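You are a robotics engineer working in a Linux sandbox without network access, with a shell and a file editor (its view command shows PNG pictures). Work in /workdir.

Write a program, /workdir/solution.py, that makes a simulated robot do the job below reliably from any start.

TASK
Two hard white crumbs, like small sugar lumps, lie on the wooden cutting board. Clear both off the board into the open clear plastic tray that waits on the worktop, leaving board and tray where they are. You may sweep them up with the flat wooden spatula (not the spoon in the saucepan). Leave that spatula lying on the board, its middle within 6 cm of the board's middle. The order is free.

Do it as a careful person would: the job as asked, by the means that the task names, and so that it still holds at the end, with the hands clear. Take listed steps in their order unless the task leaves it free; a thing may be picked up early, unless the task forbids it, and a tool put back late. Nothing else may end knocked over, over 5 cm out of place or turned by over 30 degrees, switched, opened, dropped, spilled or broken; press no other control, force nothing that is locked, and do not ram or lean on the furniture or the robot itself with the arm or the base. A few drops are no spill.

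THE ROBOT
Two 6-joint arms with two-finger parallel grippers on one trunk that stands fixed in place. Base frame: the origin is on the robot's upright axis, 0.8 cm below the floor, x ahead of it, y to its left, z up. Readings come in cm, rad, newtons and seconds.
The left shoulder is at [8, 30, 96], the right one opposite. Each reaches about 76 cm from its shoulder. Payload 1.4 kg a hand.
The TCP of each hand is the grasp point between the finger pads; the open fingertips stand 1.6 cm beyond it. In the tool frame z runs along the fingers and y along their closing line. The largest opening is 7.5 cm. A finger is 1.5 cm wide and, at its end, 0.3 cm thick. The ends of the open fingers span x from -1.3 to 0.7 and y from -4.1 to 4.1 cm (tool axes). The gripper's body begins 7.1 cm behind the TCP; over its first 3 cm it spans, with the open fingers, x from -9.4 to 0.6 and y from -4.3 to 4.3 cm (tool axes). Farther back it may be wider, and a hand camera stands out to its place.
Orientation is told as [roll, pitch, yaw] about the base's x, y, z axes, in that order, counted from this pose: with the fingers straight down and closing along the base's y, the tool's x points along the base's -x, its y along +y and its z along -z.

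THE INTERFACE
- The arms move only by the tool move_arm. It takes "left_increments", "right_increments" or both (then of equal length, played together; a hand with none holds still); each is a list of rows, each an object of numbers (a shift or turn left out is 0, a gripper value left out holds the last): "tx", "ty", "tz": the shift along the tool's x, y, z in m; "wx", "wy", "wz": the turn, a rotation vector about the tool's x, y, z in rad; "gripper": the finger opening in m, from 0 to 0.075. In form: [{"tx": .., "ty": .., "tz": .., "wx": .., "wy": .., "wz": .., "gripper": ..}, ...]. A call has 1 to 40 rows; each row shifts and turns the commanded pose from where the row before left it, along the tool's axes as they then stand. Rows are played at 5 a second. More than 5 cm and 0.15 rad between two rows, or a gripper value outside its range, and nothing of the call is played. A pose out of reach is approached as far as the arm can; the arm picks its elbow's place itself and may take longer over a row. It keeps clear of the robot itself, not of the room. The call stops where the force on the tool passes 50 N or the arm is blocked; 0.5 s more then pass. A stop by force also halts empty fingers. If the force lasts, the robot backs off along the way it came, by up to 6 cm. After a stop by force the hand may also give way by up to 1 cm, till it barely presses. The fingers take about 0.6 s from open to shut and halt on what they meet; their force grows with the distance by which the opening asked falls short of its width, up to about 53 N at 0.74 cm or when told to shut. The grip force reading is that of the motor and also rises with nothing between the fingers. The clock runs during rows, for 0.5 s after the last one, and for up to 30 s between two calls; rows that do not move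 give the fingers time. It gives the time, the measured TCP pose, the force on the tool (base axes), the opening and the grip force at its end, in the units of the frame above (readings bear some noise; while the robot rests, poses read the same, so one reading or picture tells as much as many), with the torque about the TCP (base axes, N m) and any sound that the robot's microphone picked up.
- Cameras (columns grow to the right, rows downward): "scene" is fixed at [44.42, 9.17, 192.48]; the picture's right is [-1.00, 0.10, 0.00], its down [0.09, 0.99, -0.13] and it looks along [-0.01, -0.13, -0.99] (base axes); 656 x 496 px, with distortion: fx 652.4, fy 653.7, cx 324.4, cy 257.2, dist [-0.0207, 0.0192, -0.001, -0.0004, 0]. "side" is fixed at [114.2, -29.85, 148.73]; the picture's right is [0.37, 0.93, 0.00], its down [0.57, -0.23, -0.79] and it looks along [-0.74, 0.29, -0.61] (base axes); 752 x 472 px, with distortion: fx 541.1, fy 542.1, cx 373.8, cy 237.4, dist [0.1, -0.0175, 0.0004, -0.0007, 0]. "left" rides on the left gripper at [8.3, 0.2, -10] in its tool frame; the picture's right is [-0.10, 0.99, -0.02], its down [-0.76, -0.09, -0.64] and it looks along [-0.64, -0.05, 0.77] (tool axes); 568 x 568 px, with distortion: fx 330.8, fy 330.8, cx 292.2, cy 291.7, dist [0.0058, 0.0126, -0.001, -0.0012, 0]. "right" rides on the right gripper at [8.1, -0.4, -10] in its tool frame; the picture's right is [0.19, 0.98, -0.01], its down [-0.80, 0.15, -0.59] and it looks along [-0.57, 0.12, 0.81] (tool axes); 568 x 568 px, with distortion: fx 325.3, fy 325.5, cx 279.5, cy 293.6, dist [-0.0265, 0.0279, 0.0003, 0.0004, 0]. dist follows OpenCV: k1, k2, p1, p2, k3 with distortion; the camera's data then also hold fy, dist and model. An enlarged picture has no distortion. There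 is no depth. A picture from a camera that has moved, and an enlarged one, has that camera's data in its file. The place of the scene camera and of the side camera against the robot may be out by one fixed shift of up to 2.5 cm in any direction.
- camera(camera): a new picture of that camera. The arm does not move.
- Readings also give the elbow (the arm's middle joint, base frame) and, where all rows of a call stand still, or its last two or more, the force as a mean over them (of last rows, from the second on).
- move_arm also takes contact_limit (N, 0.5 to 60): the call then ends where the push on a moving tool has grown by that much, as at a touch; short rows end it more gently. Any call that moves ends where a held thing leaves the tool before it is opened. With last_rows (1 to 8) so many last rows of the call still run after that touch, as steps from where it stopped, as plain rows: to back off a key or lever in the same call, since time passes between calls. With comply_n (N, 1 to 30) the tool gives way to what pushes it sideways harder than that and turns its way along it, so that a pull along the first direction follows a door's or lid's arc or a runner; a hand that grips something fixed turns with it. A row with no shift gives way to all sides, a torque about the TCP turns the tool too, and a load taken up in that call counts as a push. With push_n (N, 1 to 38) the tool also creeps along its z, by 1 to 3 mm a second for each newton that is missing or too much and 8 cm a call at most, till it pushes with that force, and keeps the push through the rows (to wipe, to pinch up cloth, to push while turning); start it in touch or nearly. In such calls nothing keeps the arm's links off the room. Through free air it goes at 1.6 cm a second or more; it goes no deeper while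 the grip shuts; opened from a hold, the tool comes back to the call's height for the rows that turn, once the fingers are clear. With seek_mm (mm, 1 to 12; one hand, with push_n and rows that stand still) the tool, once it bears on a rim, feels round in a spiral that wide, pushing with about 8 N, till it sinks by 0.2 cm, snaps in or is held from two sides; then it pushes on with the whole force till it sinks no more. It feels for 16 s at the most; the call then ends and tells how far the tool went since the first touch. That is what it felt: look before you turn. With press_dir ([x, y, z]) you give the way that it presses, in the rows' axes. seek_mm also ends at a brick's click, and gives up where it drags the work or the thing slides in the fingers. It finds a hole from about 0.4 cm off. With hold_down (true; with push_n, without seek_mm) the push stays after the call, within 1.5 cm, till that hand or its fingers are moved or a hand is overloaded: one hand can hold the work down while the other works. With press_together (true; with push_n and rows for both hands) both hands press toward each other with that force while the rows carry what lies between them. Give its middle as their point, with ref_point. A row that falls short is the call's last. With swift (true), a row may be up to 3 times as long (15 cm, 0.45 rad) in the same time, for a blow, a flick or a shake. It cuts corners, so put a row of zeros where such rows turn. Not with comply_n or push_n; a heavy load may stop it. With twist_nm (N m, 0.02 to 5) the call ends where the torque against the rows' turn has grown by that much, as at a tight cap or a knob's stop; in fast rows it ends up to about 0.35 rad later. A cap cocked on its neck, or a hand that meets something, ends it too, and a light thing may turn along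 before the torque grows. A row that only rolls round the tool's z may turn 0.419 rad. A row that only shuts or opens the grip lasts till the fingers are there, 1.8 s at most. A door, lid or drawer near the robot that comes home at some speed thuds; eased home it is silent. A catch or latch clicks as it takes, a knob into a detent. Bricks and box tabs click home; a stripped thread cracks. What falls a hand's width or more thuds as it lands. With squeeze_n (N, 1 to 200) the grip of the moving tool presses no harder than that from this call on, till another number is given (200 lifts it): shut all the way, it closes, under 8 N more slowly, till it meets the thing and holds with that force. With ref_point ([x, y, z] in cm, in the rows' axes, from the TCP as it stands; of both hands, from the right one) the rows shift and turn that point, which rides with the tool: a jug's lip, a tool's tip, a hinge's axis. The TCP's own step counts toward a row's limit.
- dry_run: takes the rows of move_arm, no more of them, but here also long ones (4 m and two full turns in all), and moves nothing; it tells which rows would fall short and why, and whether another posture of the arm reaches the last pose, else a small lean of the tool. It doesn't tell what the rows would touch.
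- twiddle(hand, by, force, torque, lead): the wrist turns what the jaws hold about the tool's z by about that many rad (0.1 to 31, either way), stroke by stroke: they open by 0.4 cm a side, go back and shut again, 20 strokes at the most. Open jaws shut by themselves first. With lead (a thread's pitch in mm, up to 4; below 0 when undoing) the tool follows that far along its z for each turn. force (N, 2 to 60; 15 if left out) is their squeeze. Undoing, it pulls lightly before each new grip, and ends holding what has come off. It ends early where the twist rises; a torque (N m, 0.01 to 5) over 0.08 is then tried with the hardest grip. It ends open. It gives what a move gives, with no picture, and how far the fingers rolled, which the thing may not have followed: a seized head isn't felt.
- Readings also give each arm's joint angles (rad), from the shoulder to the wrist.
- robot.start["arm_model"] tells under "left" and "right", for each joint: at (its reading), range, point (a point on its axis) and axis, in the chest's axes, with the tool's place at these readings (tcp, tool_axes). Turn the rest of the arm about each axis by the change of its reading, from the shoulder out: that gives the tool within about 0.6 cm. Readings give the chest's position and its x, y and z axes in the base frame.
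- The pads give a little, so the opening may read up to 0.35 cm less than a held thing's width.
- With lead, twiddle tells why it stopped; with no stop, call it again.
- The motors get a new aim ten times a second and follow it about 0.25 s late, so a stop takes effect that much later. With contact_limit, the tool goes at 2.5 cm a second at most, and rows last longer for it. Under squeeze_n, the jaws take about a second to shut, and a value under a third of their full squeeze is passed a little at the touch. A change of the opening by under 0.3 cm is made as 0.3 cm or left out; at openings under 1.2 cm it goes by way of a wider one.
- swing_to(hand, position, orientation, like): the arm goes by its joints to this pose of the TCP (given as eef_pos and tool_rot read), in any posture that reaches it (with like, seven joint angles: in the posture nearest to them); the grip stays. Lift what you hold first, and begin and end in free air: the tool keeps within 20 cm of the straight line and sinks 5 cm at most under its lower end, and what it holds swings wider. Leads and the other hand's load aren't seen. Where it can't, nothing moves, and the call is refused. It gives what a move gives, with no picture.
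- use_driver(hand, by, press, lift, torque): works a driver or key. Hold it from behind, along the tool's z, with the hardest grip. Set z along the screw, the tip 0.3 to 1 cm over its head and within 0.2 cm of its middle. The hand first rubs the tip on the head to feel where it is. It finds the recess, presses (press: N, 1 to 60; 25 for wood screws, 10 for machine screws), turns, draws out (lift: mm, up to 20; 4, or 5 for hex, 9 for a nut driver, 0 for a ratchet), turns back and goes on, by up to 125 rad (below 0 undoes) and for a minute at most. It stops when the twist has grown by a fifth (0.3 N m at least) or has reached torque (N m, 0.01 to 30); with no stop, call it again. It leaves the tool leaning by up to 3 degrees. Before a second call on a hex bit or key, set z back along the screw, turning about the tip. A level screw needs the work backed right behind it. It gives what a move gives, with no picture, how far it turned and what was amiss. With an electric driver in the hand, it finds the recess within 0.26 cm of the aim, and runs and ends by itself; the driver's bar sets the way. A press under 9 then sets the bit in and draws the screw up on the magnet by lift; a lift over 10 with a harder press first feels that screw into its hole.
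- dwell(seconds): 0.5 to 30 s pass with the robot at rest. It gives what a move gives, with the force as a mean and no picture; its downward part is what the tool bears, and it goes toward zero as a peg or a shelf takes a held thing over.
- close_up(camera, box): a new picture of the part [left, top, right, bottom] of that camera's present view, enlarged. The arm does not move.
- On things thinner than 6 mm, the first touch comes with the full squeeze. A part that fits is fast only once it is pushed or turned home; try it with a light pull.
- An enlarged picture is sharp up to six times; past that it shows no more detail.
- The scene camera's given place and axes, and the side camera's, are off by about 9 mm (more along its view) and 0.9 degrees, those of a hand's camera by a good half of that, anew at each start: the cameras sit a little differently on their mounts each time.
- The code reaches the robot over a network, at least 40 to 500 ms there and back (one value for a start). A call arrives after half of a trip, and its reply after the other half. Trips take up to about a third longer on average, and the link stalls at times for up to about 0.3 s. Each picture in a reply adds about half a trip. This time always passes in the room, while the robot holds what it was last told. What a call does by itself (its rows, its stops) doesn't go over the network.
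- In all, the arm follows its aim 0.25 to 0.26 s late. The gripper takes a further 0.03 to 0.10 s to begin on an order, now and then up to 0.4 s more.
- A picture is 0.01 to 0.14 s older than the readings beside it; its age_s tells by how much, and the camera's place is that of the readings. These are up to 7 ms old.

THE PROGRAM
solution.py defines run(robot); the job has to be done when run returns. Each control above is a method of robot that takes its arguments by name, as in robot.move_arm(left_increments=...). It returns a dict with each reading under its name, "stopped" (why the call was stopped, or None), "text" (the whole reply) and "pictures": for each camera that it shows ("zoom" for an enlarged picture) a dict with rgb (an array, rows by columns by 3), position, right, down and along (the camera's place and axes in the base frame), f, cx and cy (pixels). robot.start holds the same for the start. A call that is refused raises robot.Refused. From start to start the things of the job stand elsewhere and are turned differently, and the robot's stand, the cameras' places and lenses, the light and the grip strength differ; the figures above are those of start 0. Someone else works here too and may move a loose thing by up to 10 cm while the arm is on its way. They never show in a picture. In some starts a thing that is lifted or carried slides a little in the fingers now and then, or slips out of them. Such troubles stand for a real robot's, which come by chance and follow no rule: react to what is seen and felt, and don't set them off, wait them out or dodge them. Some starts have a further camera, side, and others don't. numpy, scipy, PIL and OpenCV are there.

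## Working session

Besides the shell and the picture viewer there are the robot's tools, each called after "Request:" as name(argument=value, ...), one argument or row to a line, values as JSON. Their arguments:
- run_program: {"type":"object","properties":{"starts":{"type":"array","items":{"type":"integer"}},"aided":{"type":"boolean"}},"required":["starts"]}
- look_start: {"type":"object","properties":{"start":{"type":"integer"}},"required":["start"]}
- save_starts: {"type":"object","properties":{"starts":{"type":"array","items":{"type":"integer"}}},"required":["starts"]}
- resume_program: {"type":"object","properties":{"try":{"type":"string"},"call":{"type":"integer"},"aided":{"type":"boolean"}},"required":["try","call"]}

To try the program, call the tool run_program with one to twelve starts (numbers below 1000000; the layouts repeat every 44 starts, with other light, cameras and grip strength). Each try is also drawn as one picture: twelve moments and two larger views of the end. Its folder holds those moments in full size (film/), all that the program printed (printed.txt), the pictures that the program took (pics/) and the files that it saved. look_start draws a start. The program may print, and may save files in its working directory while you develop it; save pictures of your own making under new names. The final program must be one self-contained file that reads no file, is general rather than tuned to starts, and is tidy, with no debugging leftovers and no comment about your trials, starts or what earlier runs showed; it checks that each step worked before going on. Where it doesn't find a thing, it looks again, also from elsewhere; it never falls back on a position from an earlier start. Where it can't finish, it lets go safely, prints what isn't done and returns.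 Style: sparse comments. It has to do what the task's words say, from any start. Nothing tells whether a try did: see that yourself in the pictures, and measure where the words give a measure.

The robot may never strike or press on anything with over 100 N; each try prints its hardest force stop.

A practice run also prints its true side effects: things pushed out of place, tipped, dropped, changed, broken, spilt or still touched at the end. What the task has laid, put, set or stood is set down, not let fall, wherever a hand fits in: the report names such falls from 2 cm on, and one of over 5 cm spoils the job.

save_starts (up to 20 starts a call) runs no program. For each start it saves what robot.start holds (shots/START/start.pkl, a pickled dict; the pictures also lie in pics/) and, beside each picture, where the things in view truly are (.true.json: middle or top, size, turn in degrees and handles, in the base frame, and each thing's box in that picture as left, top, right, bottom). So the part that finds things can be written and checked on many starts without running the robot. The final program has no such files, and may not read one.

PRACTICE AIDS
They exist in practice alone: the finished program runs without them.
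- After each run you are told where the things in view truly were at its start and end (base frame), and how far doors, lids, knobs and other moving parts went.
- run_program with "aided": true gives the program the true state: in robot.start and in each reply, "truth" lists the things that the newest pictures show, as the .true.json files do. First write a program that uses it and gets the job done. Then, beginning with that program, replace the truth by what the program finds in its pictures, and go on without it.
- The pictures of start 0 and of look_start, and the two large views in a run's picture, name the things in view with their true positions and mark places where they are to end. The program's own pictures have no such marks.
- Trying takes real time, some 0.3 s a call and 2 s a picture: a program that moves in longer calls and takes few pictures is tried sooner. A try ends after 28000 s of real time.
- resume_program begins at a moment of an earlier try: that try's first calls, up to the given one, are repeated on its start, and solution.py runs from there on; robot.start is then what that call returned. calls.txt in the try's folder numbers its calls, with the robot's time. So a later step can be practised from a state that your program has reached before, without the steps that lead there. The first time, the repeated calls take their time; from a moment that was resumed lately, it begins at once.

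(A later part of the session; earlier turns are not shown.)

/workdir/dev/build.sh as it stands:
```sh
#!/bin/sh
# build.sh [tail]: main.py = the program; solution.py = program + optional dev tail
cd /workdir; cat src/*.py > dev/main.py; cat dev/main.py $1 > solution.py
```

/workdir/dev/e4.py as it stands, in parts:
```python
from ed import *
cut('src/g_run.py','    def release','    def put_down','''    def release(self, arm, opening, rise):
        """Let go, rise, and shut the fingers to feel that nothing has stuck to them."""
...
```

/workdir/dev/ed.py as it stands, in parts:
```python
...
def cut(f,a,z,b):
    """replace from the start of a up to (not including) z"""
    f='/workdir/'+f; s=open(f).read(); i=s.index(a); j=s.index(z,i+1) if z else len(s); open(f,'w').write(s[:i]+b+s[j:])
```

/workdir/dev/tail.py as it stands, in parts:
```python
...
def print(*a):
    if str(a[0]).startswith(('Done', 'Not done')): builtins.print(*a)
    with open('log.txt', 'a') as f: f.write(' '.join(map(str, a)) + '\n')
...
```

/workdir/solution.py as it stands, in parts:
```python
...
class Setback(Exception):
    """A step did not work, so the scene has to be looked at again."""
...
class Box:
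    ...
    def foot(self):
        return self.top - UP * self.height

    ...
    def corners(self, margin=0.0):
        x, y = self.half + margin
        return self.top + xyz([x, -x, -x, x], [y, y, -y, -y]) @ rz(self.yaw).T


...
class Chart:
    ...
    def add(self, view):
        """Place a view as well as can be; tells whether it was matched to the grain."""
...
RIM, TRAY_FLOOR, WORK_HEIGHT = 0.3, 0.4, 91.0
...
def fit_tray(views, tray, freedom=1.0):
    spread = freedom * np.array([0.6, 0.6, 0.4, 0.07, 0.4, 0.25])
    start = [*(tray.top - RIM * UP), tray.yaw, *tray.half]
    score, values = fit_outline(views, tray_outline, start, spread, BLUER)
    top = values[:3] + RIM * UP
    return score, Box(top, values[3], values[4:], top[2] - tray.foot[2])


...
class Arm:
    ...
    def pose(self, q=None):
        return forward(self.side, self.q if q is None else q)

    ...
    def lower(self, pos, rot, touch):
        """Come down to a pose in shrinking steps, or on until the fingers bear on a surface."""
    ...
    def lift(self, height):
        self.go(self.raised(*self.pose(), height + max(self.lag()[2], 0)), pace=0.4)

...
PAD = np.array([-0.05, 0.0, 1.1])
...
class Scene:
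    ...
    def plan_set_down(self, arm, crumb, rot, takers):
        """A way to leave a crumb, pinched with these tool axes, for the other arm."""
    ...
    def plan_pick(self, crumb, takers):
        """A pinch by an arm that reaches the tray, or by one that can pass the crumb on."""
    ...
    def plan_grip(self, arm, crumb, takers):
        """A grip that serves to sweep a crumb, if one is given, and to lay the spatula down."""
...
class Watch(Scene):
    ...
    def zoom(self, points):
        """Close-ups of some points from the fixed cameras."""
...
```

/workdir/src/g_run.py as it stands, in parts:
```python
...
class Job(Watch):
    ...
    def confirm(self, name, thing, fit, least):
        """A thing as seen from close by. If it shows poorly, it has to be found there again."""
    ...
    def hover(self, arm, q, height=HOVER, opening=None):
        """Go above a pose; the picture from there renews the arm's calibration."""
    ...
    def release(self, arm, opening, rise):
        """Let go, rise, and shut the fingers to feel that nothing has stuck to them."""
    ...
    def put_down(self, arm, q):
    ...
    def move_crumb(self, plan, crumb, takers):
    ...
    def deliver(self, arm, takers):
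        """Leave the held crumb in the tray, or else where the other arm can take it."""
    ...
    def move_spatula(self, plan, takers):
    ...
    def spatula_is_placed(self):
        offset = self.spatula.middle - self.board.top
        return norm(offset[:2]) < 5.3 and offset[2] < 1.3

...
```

```bash
cd /workdir; cat src/f_*.py src/g_*.py
```

```text
# ---------------------------------------------------------------- looking

def same_place(thing, other, within=3):
    return bool(other) and norm(thing.middle - other.middle) < within


class Watch(Scene):
    """Keeps the scene up to date from pictures."""

    def __init__(self, robot):
        self.link = Link(robot)
        super().__init__([Arm(self.link, side) for side in SIDES])
        self.cameras = {camera: View(camera, picture, robot.start)
                        for camera, picture in robot.start["pictures"].items()}
        self.fixed = [camera for camera in ("scene", "side") if camera in self.cameras]
        self.active = self.chart = None
        self.views = []
        self.survey_sides = itertools.cycle((1, -1))

    def take_turn(self, arm):
        """Fold the arm that is out, unless it is this one, and face this one to the work."""
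        out = self.active
        if out is arm:
            return
        if out:
            heading = bearing(self.middle - out.shoulder)
            out.go(*self.space(out).route(out.fold_at(heading)), out.fold_at(out.home))
            out.anchor()
        self.active = arm
        if arm:
            arm.go(arm.fold_at(bearing(self.middle - arm.shoulder)))

    def picture(self, camera, box=None):
        view = self.link.picture(camera, box)
        if self.chart:
            self.chart.add(view)
            if camera in SIDES:
                self.arms[SIDES.index(camera)].offset = view.offset
            view.mask_arms({arm.side: arm.offset for arm in self.arms}, 8)
        self.views.append(view)
        return view

    def look(self, target, roll, distance=38, arm=None):
        arm = arm or min(self.arms, key=lambda arm: (
            not arm.held, norm(arm.shoulder - target) - 12 * (arm is self.active)))
        self.take_turn(arm)
        space = self.space(arm)
        goal = space.viewpoint(self.cameras[arm.side].mount, target, distance, roll)
        arm.go(*space.route(goal), wait=2)
        if not arm.held and arm.gap < WIDE_OPEN - 0.5:
            arm.set_grip(WIDE_OPEN, wait=4)
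        return self.picture(arm.side)

    def zoom(self, points):
        """Close-ups of some points from the fixed cameras."""
        views = []
        for camera in self.fixed:
            whole = self.cameras[camera]
            pixels, size = whole.project(points), np.array(whole.rgb.shape[1::-1])
            low, high = (pixels.min(0) - 25).clip(0, size), (pixels.max(0) + 25).clip(0, size)
            if (high - low).min() > 40:
                views.append(self.picture(camera, [int(v) for v in (*low, *high)]))
        return views

    def scan(self):
        """Find the crumbs roughly, from the fixed cameras and the folded hands."""
        scene = [self.picture(camera) for camera in self.fixed][0]
        watched = scene.hit(scene.centre + scene.focal * [0, 0.15], WORK_HEIGHT)[0]
        for pan in (0, 0.6, -0.6):
            for arm in self.arms:
                arm.go(arm.fold_at(bearing(watched - arm.shoulder) + pan), wait=2)
                self.picture(arm.side)
                arm.go(arm.fold_at(arm.home))
            support, middle = guess_crumbs(self.views)
            if support > 0.7:
                break
        if support < 0.3:
            raise Setback("the crumbs were not found")
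        return middle

    def close_in(self, arm, rolls):
        """Look at the crumbs from near by, till the views are aimed at where they show them."""
        for _ in range(3):
            aim = self.middle
            views = [self.look(aim, roll, arm=arm) for roll in rolls]
            if not self.tray:
                self.middle = guess_crumbs(self.views)[1]
            if norm((self.middle - aim)[:2]) < 5:
                break
        return views

    def fit_board(self):
        """Find the board in the chart. Before the work begins, both crumbs have to be on it."""
        board = find_board(self.chart)
        if not self.tray:
            fits = find_crumbs(self.chart.views, board)
            if sum(score > 0.25 and board.inset(crumb.top) > 1 for score, crumb in fits) < 2:
                raise Setback("the board was not found")
        self.board = board
        return board

    def survey(self):
        """Find the board, and calibrate arms and cameras on views of it from many sides."""
        self.take_turn(None)
        self.chart = self.board = None
        self.views = []
        if not self.tray:
            self.middle = self.scan()
        near, far = sorted(self.arms, key=lambda arm: norm(arm.shoulder - self.middle))
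        side = next(self.survey_sides)
        views = self.close_in(near, (1.9 * side, 0, -1.9 * side))
        self.chart = chart = Chart(self.middle, views[0])
        for view in views[1:] * 2:
            if view not in chart.views and chart.add(view):
                near.offset = view.offset
        board = self.fit_board()
        grid = plane_grid(board.top, 20, 2.2)
        chart.marks = grid[board.inset(grid) > 2.5]
        for roll, distance in ((-1.9, 48), (0.8, 24), (1.9, 48)):
            self.look(board.top, roll * side, distance, near)
        self.look(board.top * [0.8, 0.8, 1], 1.9 * side, 44, near)
        self.take_turn(None)
        self.zoom(board.corners())
        if norm(far.shoulder - self.middle) < 90:
            for roll, distance in ((1.9, 44), (0.3, 44), (-0.5, 24), (-1.9, 44)):
                self.look(0.7 * chart.middle + 0.3 * board.top, roll, distance, far)
        for view in chart.views:
            chart.match(view, 0.6, 0.08)
        chart.solve()
        self.fit_board()
        for view in self.views:
            view.place(chart.errors[view.camera])
        chart.settled = True

    def locate(self, name, find, known, least):
        """Find a thing. At a new place it counts only after a closer look."""
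        trusted = known
        for attempt in range(5):
            score, thing = max(find(self.views, self.board, [known] if known else []),
                               key=lambda fit: fit[0] + 0.08 * same_place(fit[1], trusted))
            if score > least - 0.04 * attempt and same_place(thing, known):
                return thing
            known = thing
            for roll in (1.9, -1.9):
                self.look(thing.middle, roll, 36 + 4 * attempt)
            if attempt:
                self.look(self.board.top + rz(attempt * np.pi / 2) @ [-20, 0, 0], -1.9, 45)
        raise Setback(f"the {name} was not found")

    def in_tray(self, crumb):
        return self.tray.inset(crumb.top) > 1

    def sort_crumbs(self):
        """Choose the likeliest crumbs; tells whether all of them were seen.

        A crumb that was left in the tray still counts while the tray's wall hides it."""
        def expected(crumb):
            return self.in_tray(crumb) or any(same_place(crumb, known) for known in self.crumbs)

        fits = [(score - 0.08 * (not expected(crumb)), crumb)
                for score, crumb in find_crumbs(self.views, self.board, self.tray)]
        fits = [fit for fit in fits if fit[0] > 0.23]
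        hidden = self.cleared[sum(self.in_tray(crumb) for _, crumb in fits):]
        fits = sorted(fits + [(0.32, crumb) for crumb in hidden], key=first)
        count = 2 - any(isinstance(arm.held, Box) for arm in self.arms)
        crumbs = [crumb for _, crumb in fits[-count:]]
        self.cleared = [crumb for crumb in crumbs if crumb in hidden or self.in_tray(crumb)]
        self.crumbs = [crumb for crumb in crumbs if crumb not in self.cleared]
        return sum(crumb not in hidden for crumb in crumbs) == count

    def observe(self):
        if self.chart and self.chart.settled:
            self.views = []
            things = [thing for thing in (self.tray, self.spatula) if thing] or [self.board]
            for thing, roll in zip(things + things[::-1], (1.9, 1.9, -1.9, -1.9)):
                self.look(0.7 * thing.middle + 0.3 * self.board.top, roll)
            self.take_turn(None)
            self.zoom(np.vstack([self.board.corners(), *(thing.corners() for thing in things)]))
            if not any(view in self.chart.views for view in self.views):
                self.middle = self.board.top
                self.survey()
        else:
            self.survey()
        self.tray = self.locate("tray", find_tray, self.tray, 0.36)
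        self.spatula = self.locate("spatula", find_spatula, self.spatula, 0.56)
        if not self.on_board(self.spatula):
            self.ground = np.vstack([self.ground, self.spatula.points()])
        for thing, roll in ((self.tray, 0), (self.board, 0.6), (self.tray, 1.2)):
            if self.sort_crumbs():
                return
            self.look(thing.middle, roll, 30)
        self.sort_crumbs()


# ---------------------------------------------------------------- the job

MAX_CYCLES, MAX_REPEATS, MAX_STROKES = 24, 6, 3


class Job(Watch):
    def __init__(self, robot):
        super().__init__(robot)
        self.lowered = list(self.arms)
        self.doubted = None

    def confirm(self, name, thing, fit, least):
        """A thing as seen from close by. If it shows poorly, it has to be found there again."""
        score, seen = fit
        doubted, self.doubted = self.doubted, None
        if score > least:
            return seen
        if same_place(thing, doubted, 0.8):
            return thing
        self.doubted = thing
        raise Setback(f"the {name} does not show at its place")

    def hover(self, arm, q, height=HOVER, opening=None):
        """Go above a pose; the picture from there renews the arm's calibration."""
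        self.take_turn(arm)
        if opening:
            arm.set_grip(opening)
        above = arm.raised(*arm.pose(q), height)
        arm.go(*self.space(arm).route(above), pace=0.6 if arm.held else 1, wait=2)
        return self.picture(arm.side)

    def take(self, arm, thing, squeeze, widths):
        opening = arm.gap
        arm.set_grip(0, wait=6, squeeze_n=squeeze)
        if not widths[0] < arm.gap < widths[1]:
            arm.set_grip(opening)
            raise Setback("the fingers missed")
        arm.held, arm.origin = thing, arm.q

    def release(self, arm, opening, rise):
        """Let go, rise, and shut the fingers to feel that nothing has stuck to them."""
        arm.set_grip(opening)
        burden, arm.held, arm.load = (arm.held, arm.load), None, NO_LOAD
        arm.lift(rise)
        arm.set_grip(0, wait=6)
        if arm.gap > 0.7:
            arm.held, arm.load = burden
            raise Setback("the fingers did not come free")

    def put_down(self, arm, q):
        self.hover(arm, q)
        pos, rot = arm.pose(q)
        arm.lower(pos, rot, touch=True)
        if arm.held is self.spatula:
            rot = rot @ arm.grip[1].T
            self.spatula = arm.held = replace(self.spatula, middle=pos - rot @ arm.grip[0], rot=rot)
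        self.release(arm, HANDLE_OPENING, HOVER + 1)

    def move_crumb(self, plan, crumb, takers):
        arm = plan.arm
        view = self.hover(arm, plan.poses[-1], opening=CRUMB_OPENING)
        seen = self.confirm("crumb", crumb, refind_crumb([view], crumb), 0.28)
        pos, rot = arm.pose(plan.poses[-1])
        arm.lower(pos + seen.top - crumb.top, rot, touch=True)
        self.take(arm, crumb, 20, (0.7, 2.8))
        self.crumbs.remove(crumb)
        arm.lift(HOVER)
        self.deliver(arm, takers)

    def deliver(self, arm, takers):
        """Leave the held crumb in the tray, or else where the other arm can take it."""
        if arm not in takers:
            plan = self.plan_set_down(arm, arm.held, arm.pose(arm.origin)[1], takers)
            return self.put_down(arm, plan.poses[-1] if plan else arm.origin)
        crumb, poses = arm.held, takers[arm].poses
        views = [self.hover(arm, poses[0], 1.5), *self.zoom(self.tray.corners(3))]
        self.confirm("tray", self.tray, fit_tray(views, self.tray, 0.3), 0.24)
        pos, rot = arm.pose(poses[-1])
        arm.lower(pos, rot, touch=False)
        spot, floor = pos + rot @ PAD, self.tray.foot[2] + TRAY_FLOOR
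        self.release(arm, arm.gap + 1, max(floor + 4 - spot[2], 0.5))
        self.cleared.append(replace(crumb, top=np.r_[spot[:2], floor + crumb.height]))
        return arm.lift(self.tray.top[2] + 3 - min(spot[2], self.tray.top[2]))

    def move_spatula(self, plan, takers):
        arm, spatula = plan.arm, self.spatula
        pos, rot = spatula.local(*arm.pose(plan.poses[-1]))
        views = [self.hover(arm, plan.poses[-1], opening=HANDLE_OPENING),
                 *self.zoom(spatula.points())]
        fit = fit_spatula(views, spatula, [0.3, 0.3, 0, 0.015, 0, 0])
        seen = self.confirm("spatula", spatula, fit, 0.38)
        arm.lower(seen.middle + seen.rot @ pos, seen.rot @ rot, touch=True)
        self.take(arm, spatula, 45, (0.5, 1.8))
        arm.grip = pos, rot
        arm.load = (spatula.shape() - HANDLE_RADIUS * UP - pos) @ rot
        arm.lift(HOVER + 1)
        self.use_spatula(arm, takers)

    def use_spatula(self, arm, takers):
        """Sweep the crumbs that no hand can pinch into reach, then lay the spatula on the board."""
        grips = np.zeros(1), *(part[None] for part in arm.grip)
        for _ in range(MAX_STROKES):
            options = [(self.plan_stroke(arm, grips, crumb, takers), crumb)
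                       for crumb in self.crumbs if not self.plan_pick(crumb, takers)]
            if not any(plan for plan, _ in options):
                break
            self.sweep(*min(options, key=lambda option: option[0].cost), grips)
        self.put_down(arm, self.resting_pose(arm, grips))

    def resting_pose(self, arm, grips):
        plan = cheapest(arm, *self.layings(arm, grips, self.crumbs))
        return plan.poses[-1] if plan else arm.origin

    def sweep(self, plan, crumb, grips):
        arm = plan.arm
        (start, _, end), (rot, _, _) = arm.pose(plan.poses)
        way = (end - start) / norm(end - start)
        self.hover(arm, plan.poses[0])
        arm.lower(start, rot, touch=False)
        for pos in np.linspace(start, end, 2 + int(norm(end - start) / 1.5)):
            arm.nudge(pos - 0.1 * UP, rot)
        arm.nudge(end - way + UP, rot)
        arm.lift(HOVER)
        crumb.top = crumb.top + end - start - RUN_UP * way
        expected, self.views = (self.crumbs, self.cleared), []
        self.hover(arm, self.resting_pose(arm, grips))
        self.zoom(self.board.corners())
        self.sort_crumbs()
        if len(self.crumbs) != len(expected[0]):
            self.crumbs, self.cleared = expected

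    def start_step(self, takers):
        picks = [(plan, crumb) for crumb in self.crumbs if (plan := self.plan_pick(crumb, takers))]
        if picks:
            return self.move_crumb(*min(picks, key=lambda pick: pick[0].cost), takers)
        if not self.crumbs and self.spatula_is_placed():
            raise Setback("a crumb was not found")
        for crumb in (*self.crumbs, None):
            if plan := min((self.plan_grip(arm, crumb, takers) for arm in self.arms), key=by_cost):
                return self.move_spatula(plan, takers)
        raise Setback("the spatula is out of reach")

    def spatula_is_placed(self):
        offset = self.spatula.middle - self.board.top
        return norm(offset[:2]) < 5.3 and offset[2] < 1.3

    def left_to_do(self):
        missing = 2 - len(self.cleared)
        tasks = [f"{missing} of the two crumbs not in the tray"] if missing else []
        if not (self.board and self.spatula and self.spatula_is_placed()):
            tasks.append("the spatula not on the middle of the board")
        return tasks

    def get_ready(self):
        while self.lowered:
            self.lowered[-1].rise()
            self.lowered.pop()
        if self.active and self.active.pose()[0][2] < self.middle[2] + 8:
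            self.active.lift(HOVER)

    def cycle(self):
        """Look, and do the next step; tells whether the look showed the job done."""
        self.get_ready()
        holder = next((arm for arm in self.arms if arm.held), None)
        if not (holder and holder.held is self.spatula):
            self.observe()
        if not holder and not self.left_to_do():
            return True
        takers = {plan.arm: plan for plan in map(self.plan_drop, self.arms) if plan}
        if not takers:
            raise Setback("the tray is out of reach")
        if not holder:
            self.start_step(takers)
        elif holder.held is self.spatula:
            self.use_spatula(holder, takers)
        else:
            self.deliver(holder, takers)
        return False

    def withdraw(self):
        """Put back what is still held and fold the arms."""
        self.get_ready()
        for arm in self.arms:
            if arm.held:
                self.put_down(arm, arm.origin)
        self.take_turn(None)
        return True


def persist(step, tries):
    """Repeat a step until it tells of success or meets the same setback too often."""
    setbacks = []
    for _ in range(tries):
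        try:
            if step():
                return
        except Setback as setback:
            print(f"Setback: {setback}.")
            setbacks.append(str(setback))
            if setbacks.count(str(setback)) == MAX_REPEATS:
                return


def run(robot):
    job = Job(robot)
    persist(job.cycle, MAX_CYCLES)
    persist(job.withdraw, MAX_REPEATS)
    undone = job.left_to_do()
    print("Not done: " + "; ".join(undone) + "." if undone else "Done.")
```

```bash
cd /workdir; sed -n 170,222p src/b_view.py; cat dev/tail.py; cat dev/sm; ls runs | tail -30
```

```text
        grain, seen = self.grain_of(view)
        reach, size = round(search / self.STEP), 2 * self.PATCH + 1
        grain = np.pad(grain, reach)
        cells = np.round(((self.marks - self.middle)[:, :2] + self.HALF) / self.STEP).astype(int)
        pairs = []
        for cell in cells[(cells > self.PATCH).all(1) & (cells < len(seen) - size).all(1)]:
            x, y = cell - self.PATCH
            patch = np.s_[y:y + size, x:x + size]
            if not self.cover[patch].all() or (search < 1 and not seen[patch].all()):
                continue
            window = grain[y:y + size + 2 * reach, x:x + size + 2 * reach]
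            fit = cv2.matchTemplate(window, self.grain[patch], cv2.TM_CCOEFF_NORMED)
            _, best, _, (u, v) = cv2.minMaxLoc(fit)
            if best > 0.3 and 0 < min(u, v) and max(u, v) < 2 * reach:
                fine = [(a - c) / (2 * (a - 2 * b + c) - 1e-9)
                        for a, b, c in (fit[v, u - 1:u + 2], fit[v - 1:v + 2, u])]
                pairs.append([cell, cell + np.add((u, v), fine) - reach])
        if len(pairs) < 14:
            return False
        there, here = (np.array(pairs) * self.STEP - self.HALF).swapaxes(0, 1).copy()
        mapping, agree = cv2.findHomography(there, here, cv2.RANSAC, tolerance)
        keep = np.flatnonzero(agree)
        if len(keep) < 14:
            return False
        view.points = self.middle + xyz(*there[keep].T)
        view.pixels = view.project(self.middle + xyz(*here[keep].T))
        smooth = cv2.perspectiveTransform(there[None, keep], mapping)[0]
        view.noise = 0.2 + 1.5 * (view.project(self.middle + xyz(*smooth.T)) - view.pixels).std()
        return True

    def misfit(self, view):
        view.place(self.errors[view.camera])
        return (view.project(self.warped(view.points)) - view.pixels).ravel() / view.noise

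    def solve(self, camera=None):
        """Gauss-Newton over the errors of the cameras, the play of each view and the map."""
        shared = [] if self.settled else [self.warp]
        cameras = [camera] if self.settled else self.errors
        views = [view for view in self.views if view.camera in cameras]
        blocks = shared + [self.errors[name] for name in cameras] + [view.play for view in views]
        ends = np.cumsum([len(block) for block in blocks])
        index = {id(b): np.arange(end - len(b), end) for b, end in zip(blocks, ends)}
        for _ in range(3):
            normal, slope = np.eye(ends[-1]), np.concatenate(blocks)
            for view in views:
                own = shared + [self.errors[view.camera], view.play]
                misfit, rows = self.misfit(view), []
                for block in own:
                    for k in range(len(block)):
                        block[k] += 1e-4
                        rows.append((self.misfit(view) - misfit) / 1e-4)
                        block[k] -= 1e-4
                rows, where = np.array(rows), np.concatenate([index[id(b)] for b in own])


# ---- development recorder
import os, resource, pickle, time, traceback, builtins
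np.set_printoptions(suppress=True, precision=2, linewidth=200)
def print(*a):
    if str(a[0]).startswith(('Done', 'Not done')): builtins.print(*a)
    with open('log.txt', 'a') as f: f.write(' '.join(map(str, a)) + '\n')
CALLS, VIEWS, EVENTS, SEEN = [], [], [], set()
def _call(self, name, _f=Link.call, **a):
    assert len(CALLS) < 520, 'too long'
    r = _f(self, name, **a); CALLS.append((name, a, {k: v for k, v in r.items() if k != 'pictures'}))
    t = r.get('truth') or []
    for x in (t['things'] if isinstance(t, dict) else t):
        if x['name'] in ('sugar cube', 'wooden spatula', 'food box'):
            key = (x['name'], tuple(x['centre']), x.get('yaw'))
            if key not in SEEN: SEEN.add(key); print('   TRUE', x['name'][:6], x['centre'], x.get('yaw'), x.get('foot_top_z'), {k: v for k, v in x.items() if 'tilt' in k})
    for l in r['text'].split('\n'):
        if 'sound' in l.lower() or 'heard' in l.lower(): print('SOUND', l[:150])
    return r
Link.call = _call
def _play(self, commands, _f=Arm.play, **k):
    try: _f(self, commands, **k)
    finally:
        r = self.link.readings; q = self.q - self.offset
        print('    #%d %.0fs' % (len(CALLS), r['time_s']), self.side[0], self.pose()[0], 'dp', forward(self.side, q)[0] - forward(self.side, self.command)[0], 'dq', np.degrees(q - self.command).round(1), 'F', r[self.side + '_force'], 'gap', self.gap, r['stopped'] or '')
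Arm.play = _play
def _add(self, v, _f=Chart.add):
    ok = _f(self, v); print('  #%d view%d' % (len(CALLS), len(VIEWS)), v.camera, ok, 0 if v.points is None else len(v.points), 'play %.1f' % norm(v.play), 'noise %.2f' % v.noise, 'z %.2f' % self.middle[2]); return ok
Chart.add = _add
def _short(x):
    if isinstance(x, Box): return 'Box(%s %.0f %s h%.1f)' % (x.top, np.degrees(x.yaw), 2 * x.half, x.height)
    if isinstance(x, Spatula): return 'Spat(%s %.0f p%.2f L%.1f)' % (x.middle, np.degrees(bearing(x.rot[:, 0])), x.rot[2, 0], x.length)
    if isinstance(x, Plan): return 'Plan(%s %.1f %s tilt %.2f)' % (x.arm.side, x.cost, x.arm.pose(x.poses[-1])[0], np.arccos(-x.arm.pose(x.poses[-1])[1][2, 2])) if x else 'NoPlan'
    if isinstance(x, (list, tuple)): return '[' + ', '.join(map(_short, x)) + ']'
    if isinstance(x, (float, np.floating)): return '%.2f' % x
    if isinstance(x, np.ndarray) and x.size < 7: return str(x)
    return type(x).__name__
DEPTH = [0]
def _finder(name, brief=None):
    f = globals()[name]
    def g(views, *a):
        DEPTH[0] += 1
        try: r = f(views, *a)
        finally: DEPTH[0] -= 1
        if not DEPTH[0]:
            print(' ', name, brief(r) if brief else _short(r))
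            if isinstance(views, list): EVENTS.append((name, [(v.number, v.pos, v.rot) for v in views], _plain(a), _plain(r), len(CALLS)))
        return r
    globals()[name] = g
def _plain(x):
    if isinstance(x, View): return None
    if isinstance(x, (Box, Spatula)): return dict(x.__dict__)
    return [_plain(y) for y in x] if isinstance(x, (list, tuple)) else x
_finder('find_crumbs', lambda r: _short(sorted(r, key=first)[::-1][:3]))
for _n in ('guess_crumbs', 'find_board', 'refind_crumb', 'fit_tray', 'fit_spatula'): _finder(_n)
for _n in ('find_tray', 'find_spatula'): _finder(_n, lambda r: _short([x[0] for x in r]) + _short(max(r, key=first)[1]))
def _step(cls, name):
    f = getattr(cls, name)
    def g(self, *a, **k):
        print(name.upper() if cls is not Arm else '   ' + name, '#%d' % len(CALLS), _short(a), 't%.0f' % (time.time() - T0)); return f(self, *a, **k)
    setattr(cls, name, g)
for _n in ('observe', 'move_crumb', 'deliver', 'put_down', 'move_spatula', 'sweep'): _step(Job, _n)
_step(Arm, 'lower')
def _picture(self, *a, _f=Watch.picture):
    v = _f(self, *a); v.call = len(CALLS); v.number = len(VIEWS); VIEWS.append(0)
    os.makedirs('views', exist_ok=True); pickle.dump(dict(v.__dict__), open('views/%d.pkl' % v.number, 'wb')); return v
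Watch.picture = _picture
T0 = time.time()
def run(robot, _f=run):
    if int(os.getcwd().split('start')[-1]) % 2: robot.start['pictures'].pop('side', None)
    try: _f(robot)
    except Exception: print('TRACE', ' | '.join(l.strip() for l in traceback.format_exc().split('\n')[-8:] if '^' not in l)); builtins.print('CRASH')
    print('END real time %.0f cpu %.0f rss %d calls %d views %d' % (time.time() - T0, time.process_time(), resource.getrusage(0).ru_maxrss // 1024, len(CALLS), len(VIEWS)))
    pickle.dump(EVENTS, open('events.pkl', 'wb'))
    pickle.dump(({k: v for k, v in robot.start.items() if k != 'pictures'}, CALLS), open('calls.pkl', 'wb'))
#!/usr/bin/env python3
# sm GLOB : one short line per run
import sys,glob,re
for d in sorted(sum((glob.glob('/workdir/runs/'+a+'*') for a in sys.argv[1:]),[])):
    out=[]; F=0; bad=0; n=0; looks=0
    for l in open(d+'/log.txt'):
        m=re.match(r'(MOVE_CRUMB|MOVE_SPATULA|SWEEP) #\d+ \[Plan\((\w)\w+ ([\d.]+)',l)
        if m: out.append({'MOVE_CRUMB':'C','MOVE_SPATULA':'S','SWEEP':'W'}[m[1]]+m[2]+'%.0f'%float(m[3]))
        elif l.startswith('PUT_DOWN'): out.append('P')
        elif l.startswith('OBSERVE'): out.append('|')
        elif m:=re.match(r'  (refind_crumb|fit_tray|fit_spatula) \[0([\d.]+)',l): out.append(m[2])
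        elif l.startswith(('Setback','TRACE','Not done','SOUND')): out.append('<'+l.strip()[:110]+'>')
        elif l.startswith('END'): out.append(re.sub('END real time ','',l.strip()).split(' rss')[0]+' n'+l.split('calls ')[1].strip())
        elif m:=re.search(r' F \[(.*?)\]',l): F=max(F,sum(float(x)**2 for x in m[1].split(','))**.5)
        if re.search(r' view\d+ (left|right) ',l) and out.count('|')==1 and len(out)==1: n+=1; bad+='False' in l
    print(d.split('start')[1],'m%d/%d'%(n-bad,n),'F%.0f'%F,*out)
016_start259
017_start228
017_start237
017_start238
017_start239
017_start240
017_start241
017_start242
017_start259
018_start241
019_start243
019_start244
019_start245
019_start246
019_start247
019_start249
019_start250
019_start251
020_start252
020_start253
020_start254
020_start255
020_start256
020_start257
020_start258
020_start260
020_start262
020_start263
020_start264
020_start265
```

```bash
cd /workdir/dev && cp -r ../src /workdir/dev/src_backup_020 && python3 - <<'E'
from ed import *
import inspect, ed
print(inspect.getsource(ed))
E
```

```text
def sub(f,a,b):
    f='/workdir/'+f; s=open(f).read(); assert s.count(a)>=1,(f,a); open(f,'w').write(s.replace(a,b))
def cut(f,a,z,b):
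    """replace from the start of a up to (not including) z"""
    f='/workdir/'+f; s=open(f).read(); i=s.index(a); j=s.index(z,i+1) if z else len(s); open(f,'w').write(s[:i]+b+s[j:])
```

```bash
cd /workdir/dev && python3 - <<'E'
from ed import *
f='src/g_run.py'
cut(f,'    def deliver(self','    def move_spatula','''    def deliver(self, arm, takers):
        """Leave the held crumb in the tray, or else where the other arm can take it."""
        if arm in takers:
            self.put_in_tray(arm, takers[arm].poses)
        else:
            plan = self.plan_set_down(arm, arm.held, arm.pose(arm.origin)[1], takers)
            self.put_down(arm, plan.poses[-1] if plan else arm.origin)

    def put_in_tray(self, arm, poses):
        crumb = arm.held
        views = [self.hover(arm, poses[0], 1.5), *self.zoom(self.tray.corners(3))]
        self.confirm("tray", self.tray, fit_tray(views, self.tray, 0.3), 0.24)
        pos, rot = arm.pose(poses[-1])
        arm.lower(pos, rot, touch=False)
        spot, floor = pos + rot @ PAD, self.tray.foot[2] + TRAY_FLOOR
        self.release(arm, arm.gap + 1, max(floor + 4 - spot[2], 0.5))
        self.cleared.append(replace(crumb, top=np.r_[spot[:2], floor + crumb.height]))
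        arm.lift(self.tray.top[2] + 3 - min(spot[2], self.tray.top[2]))

''')
cut(f,'    def start_step(self','    def spatula_is_placed','''    def choose_grip(self, takers):
        for crumb in (*self.crumbs, None):
            if plan := min((self.plan_grip(arm, crumb, takers) for arm in self.arms), key=by_cost):
                return plan
        raise Setback("the spatula is out of reach")

    def start_step(self, takers):
        picks = [(plan, crumb) for crumb in self.crumbs if (plan := self.plan_pick(crumb, takers))]
        if picks:
            self.move_crumb(*min(picks, key=lambda pick: pick[0].cost), takers)
        elif self.crumbs or not self.spatula_is_placed():
            self.move_spatula(self.choose_grip(takers), takers)
        else:
            raise Setback("a crumb was not found")

''')
E
sh build.sh; cd ..; python3 -c "import solution"; python3 -m pyflakes solution.py 2>&1 | head; python3 - <<'E'
import re,ast,collections
s=open('/workdir/solution.py').read()
t=ast.parse(s)
names=set()
for n in ast.walk(t):
    if isinstance(n,(ast.FunctionDef,ast.ClassDef)): names.add(n.name)
    if isinstance(n,ast.Name) and isinstance(n.ctx,ast.Store): names.add(n.id)
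    if isinstance(n,ast.Attribute) and isinstance(n.ctx,ast.Store): names.add(n.attr)
    if isinstance(n,ast.alias): names.add(n.asname or n.name)
    if isinstance(n,ast.arg): names.add(n.arg)
print([n for n in names if len(re.findall(r'\b'+re.escape(n)+r'\b',s))<2])
# unused locals
for fn in ast.walk(t):
    if isinstance(fn,ast.FunctionDef):
        st={n.id for n in ast.walk(fn) if isinstance(n,ast.Name) and isinstance(n.ctx,ast.Store)}|{a.arg for a in fn.args.args}
        ld={n.id for n in ast.walk(fn) if isinstance(n,ast.Name) and isinstance(n.ctx,ast.Load)}
        if st-ld-{'_'}: print(fn.name, st-ld-{'_'})
E
grep -n "truth\|open(\|print(" solution.py; awk 'length>100' solution.py; rm -rf __pycache__
```

```text
python3.13: No module named pyflakes
['__bool__', 'run']
pinches {'self'}
take {'self'}
release {'self'}
1597:            print(f"Setback: {setback}.")
1608:    print("Not done: " + "; ".join(undone) + "." if undone else "Done.")
```

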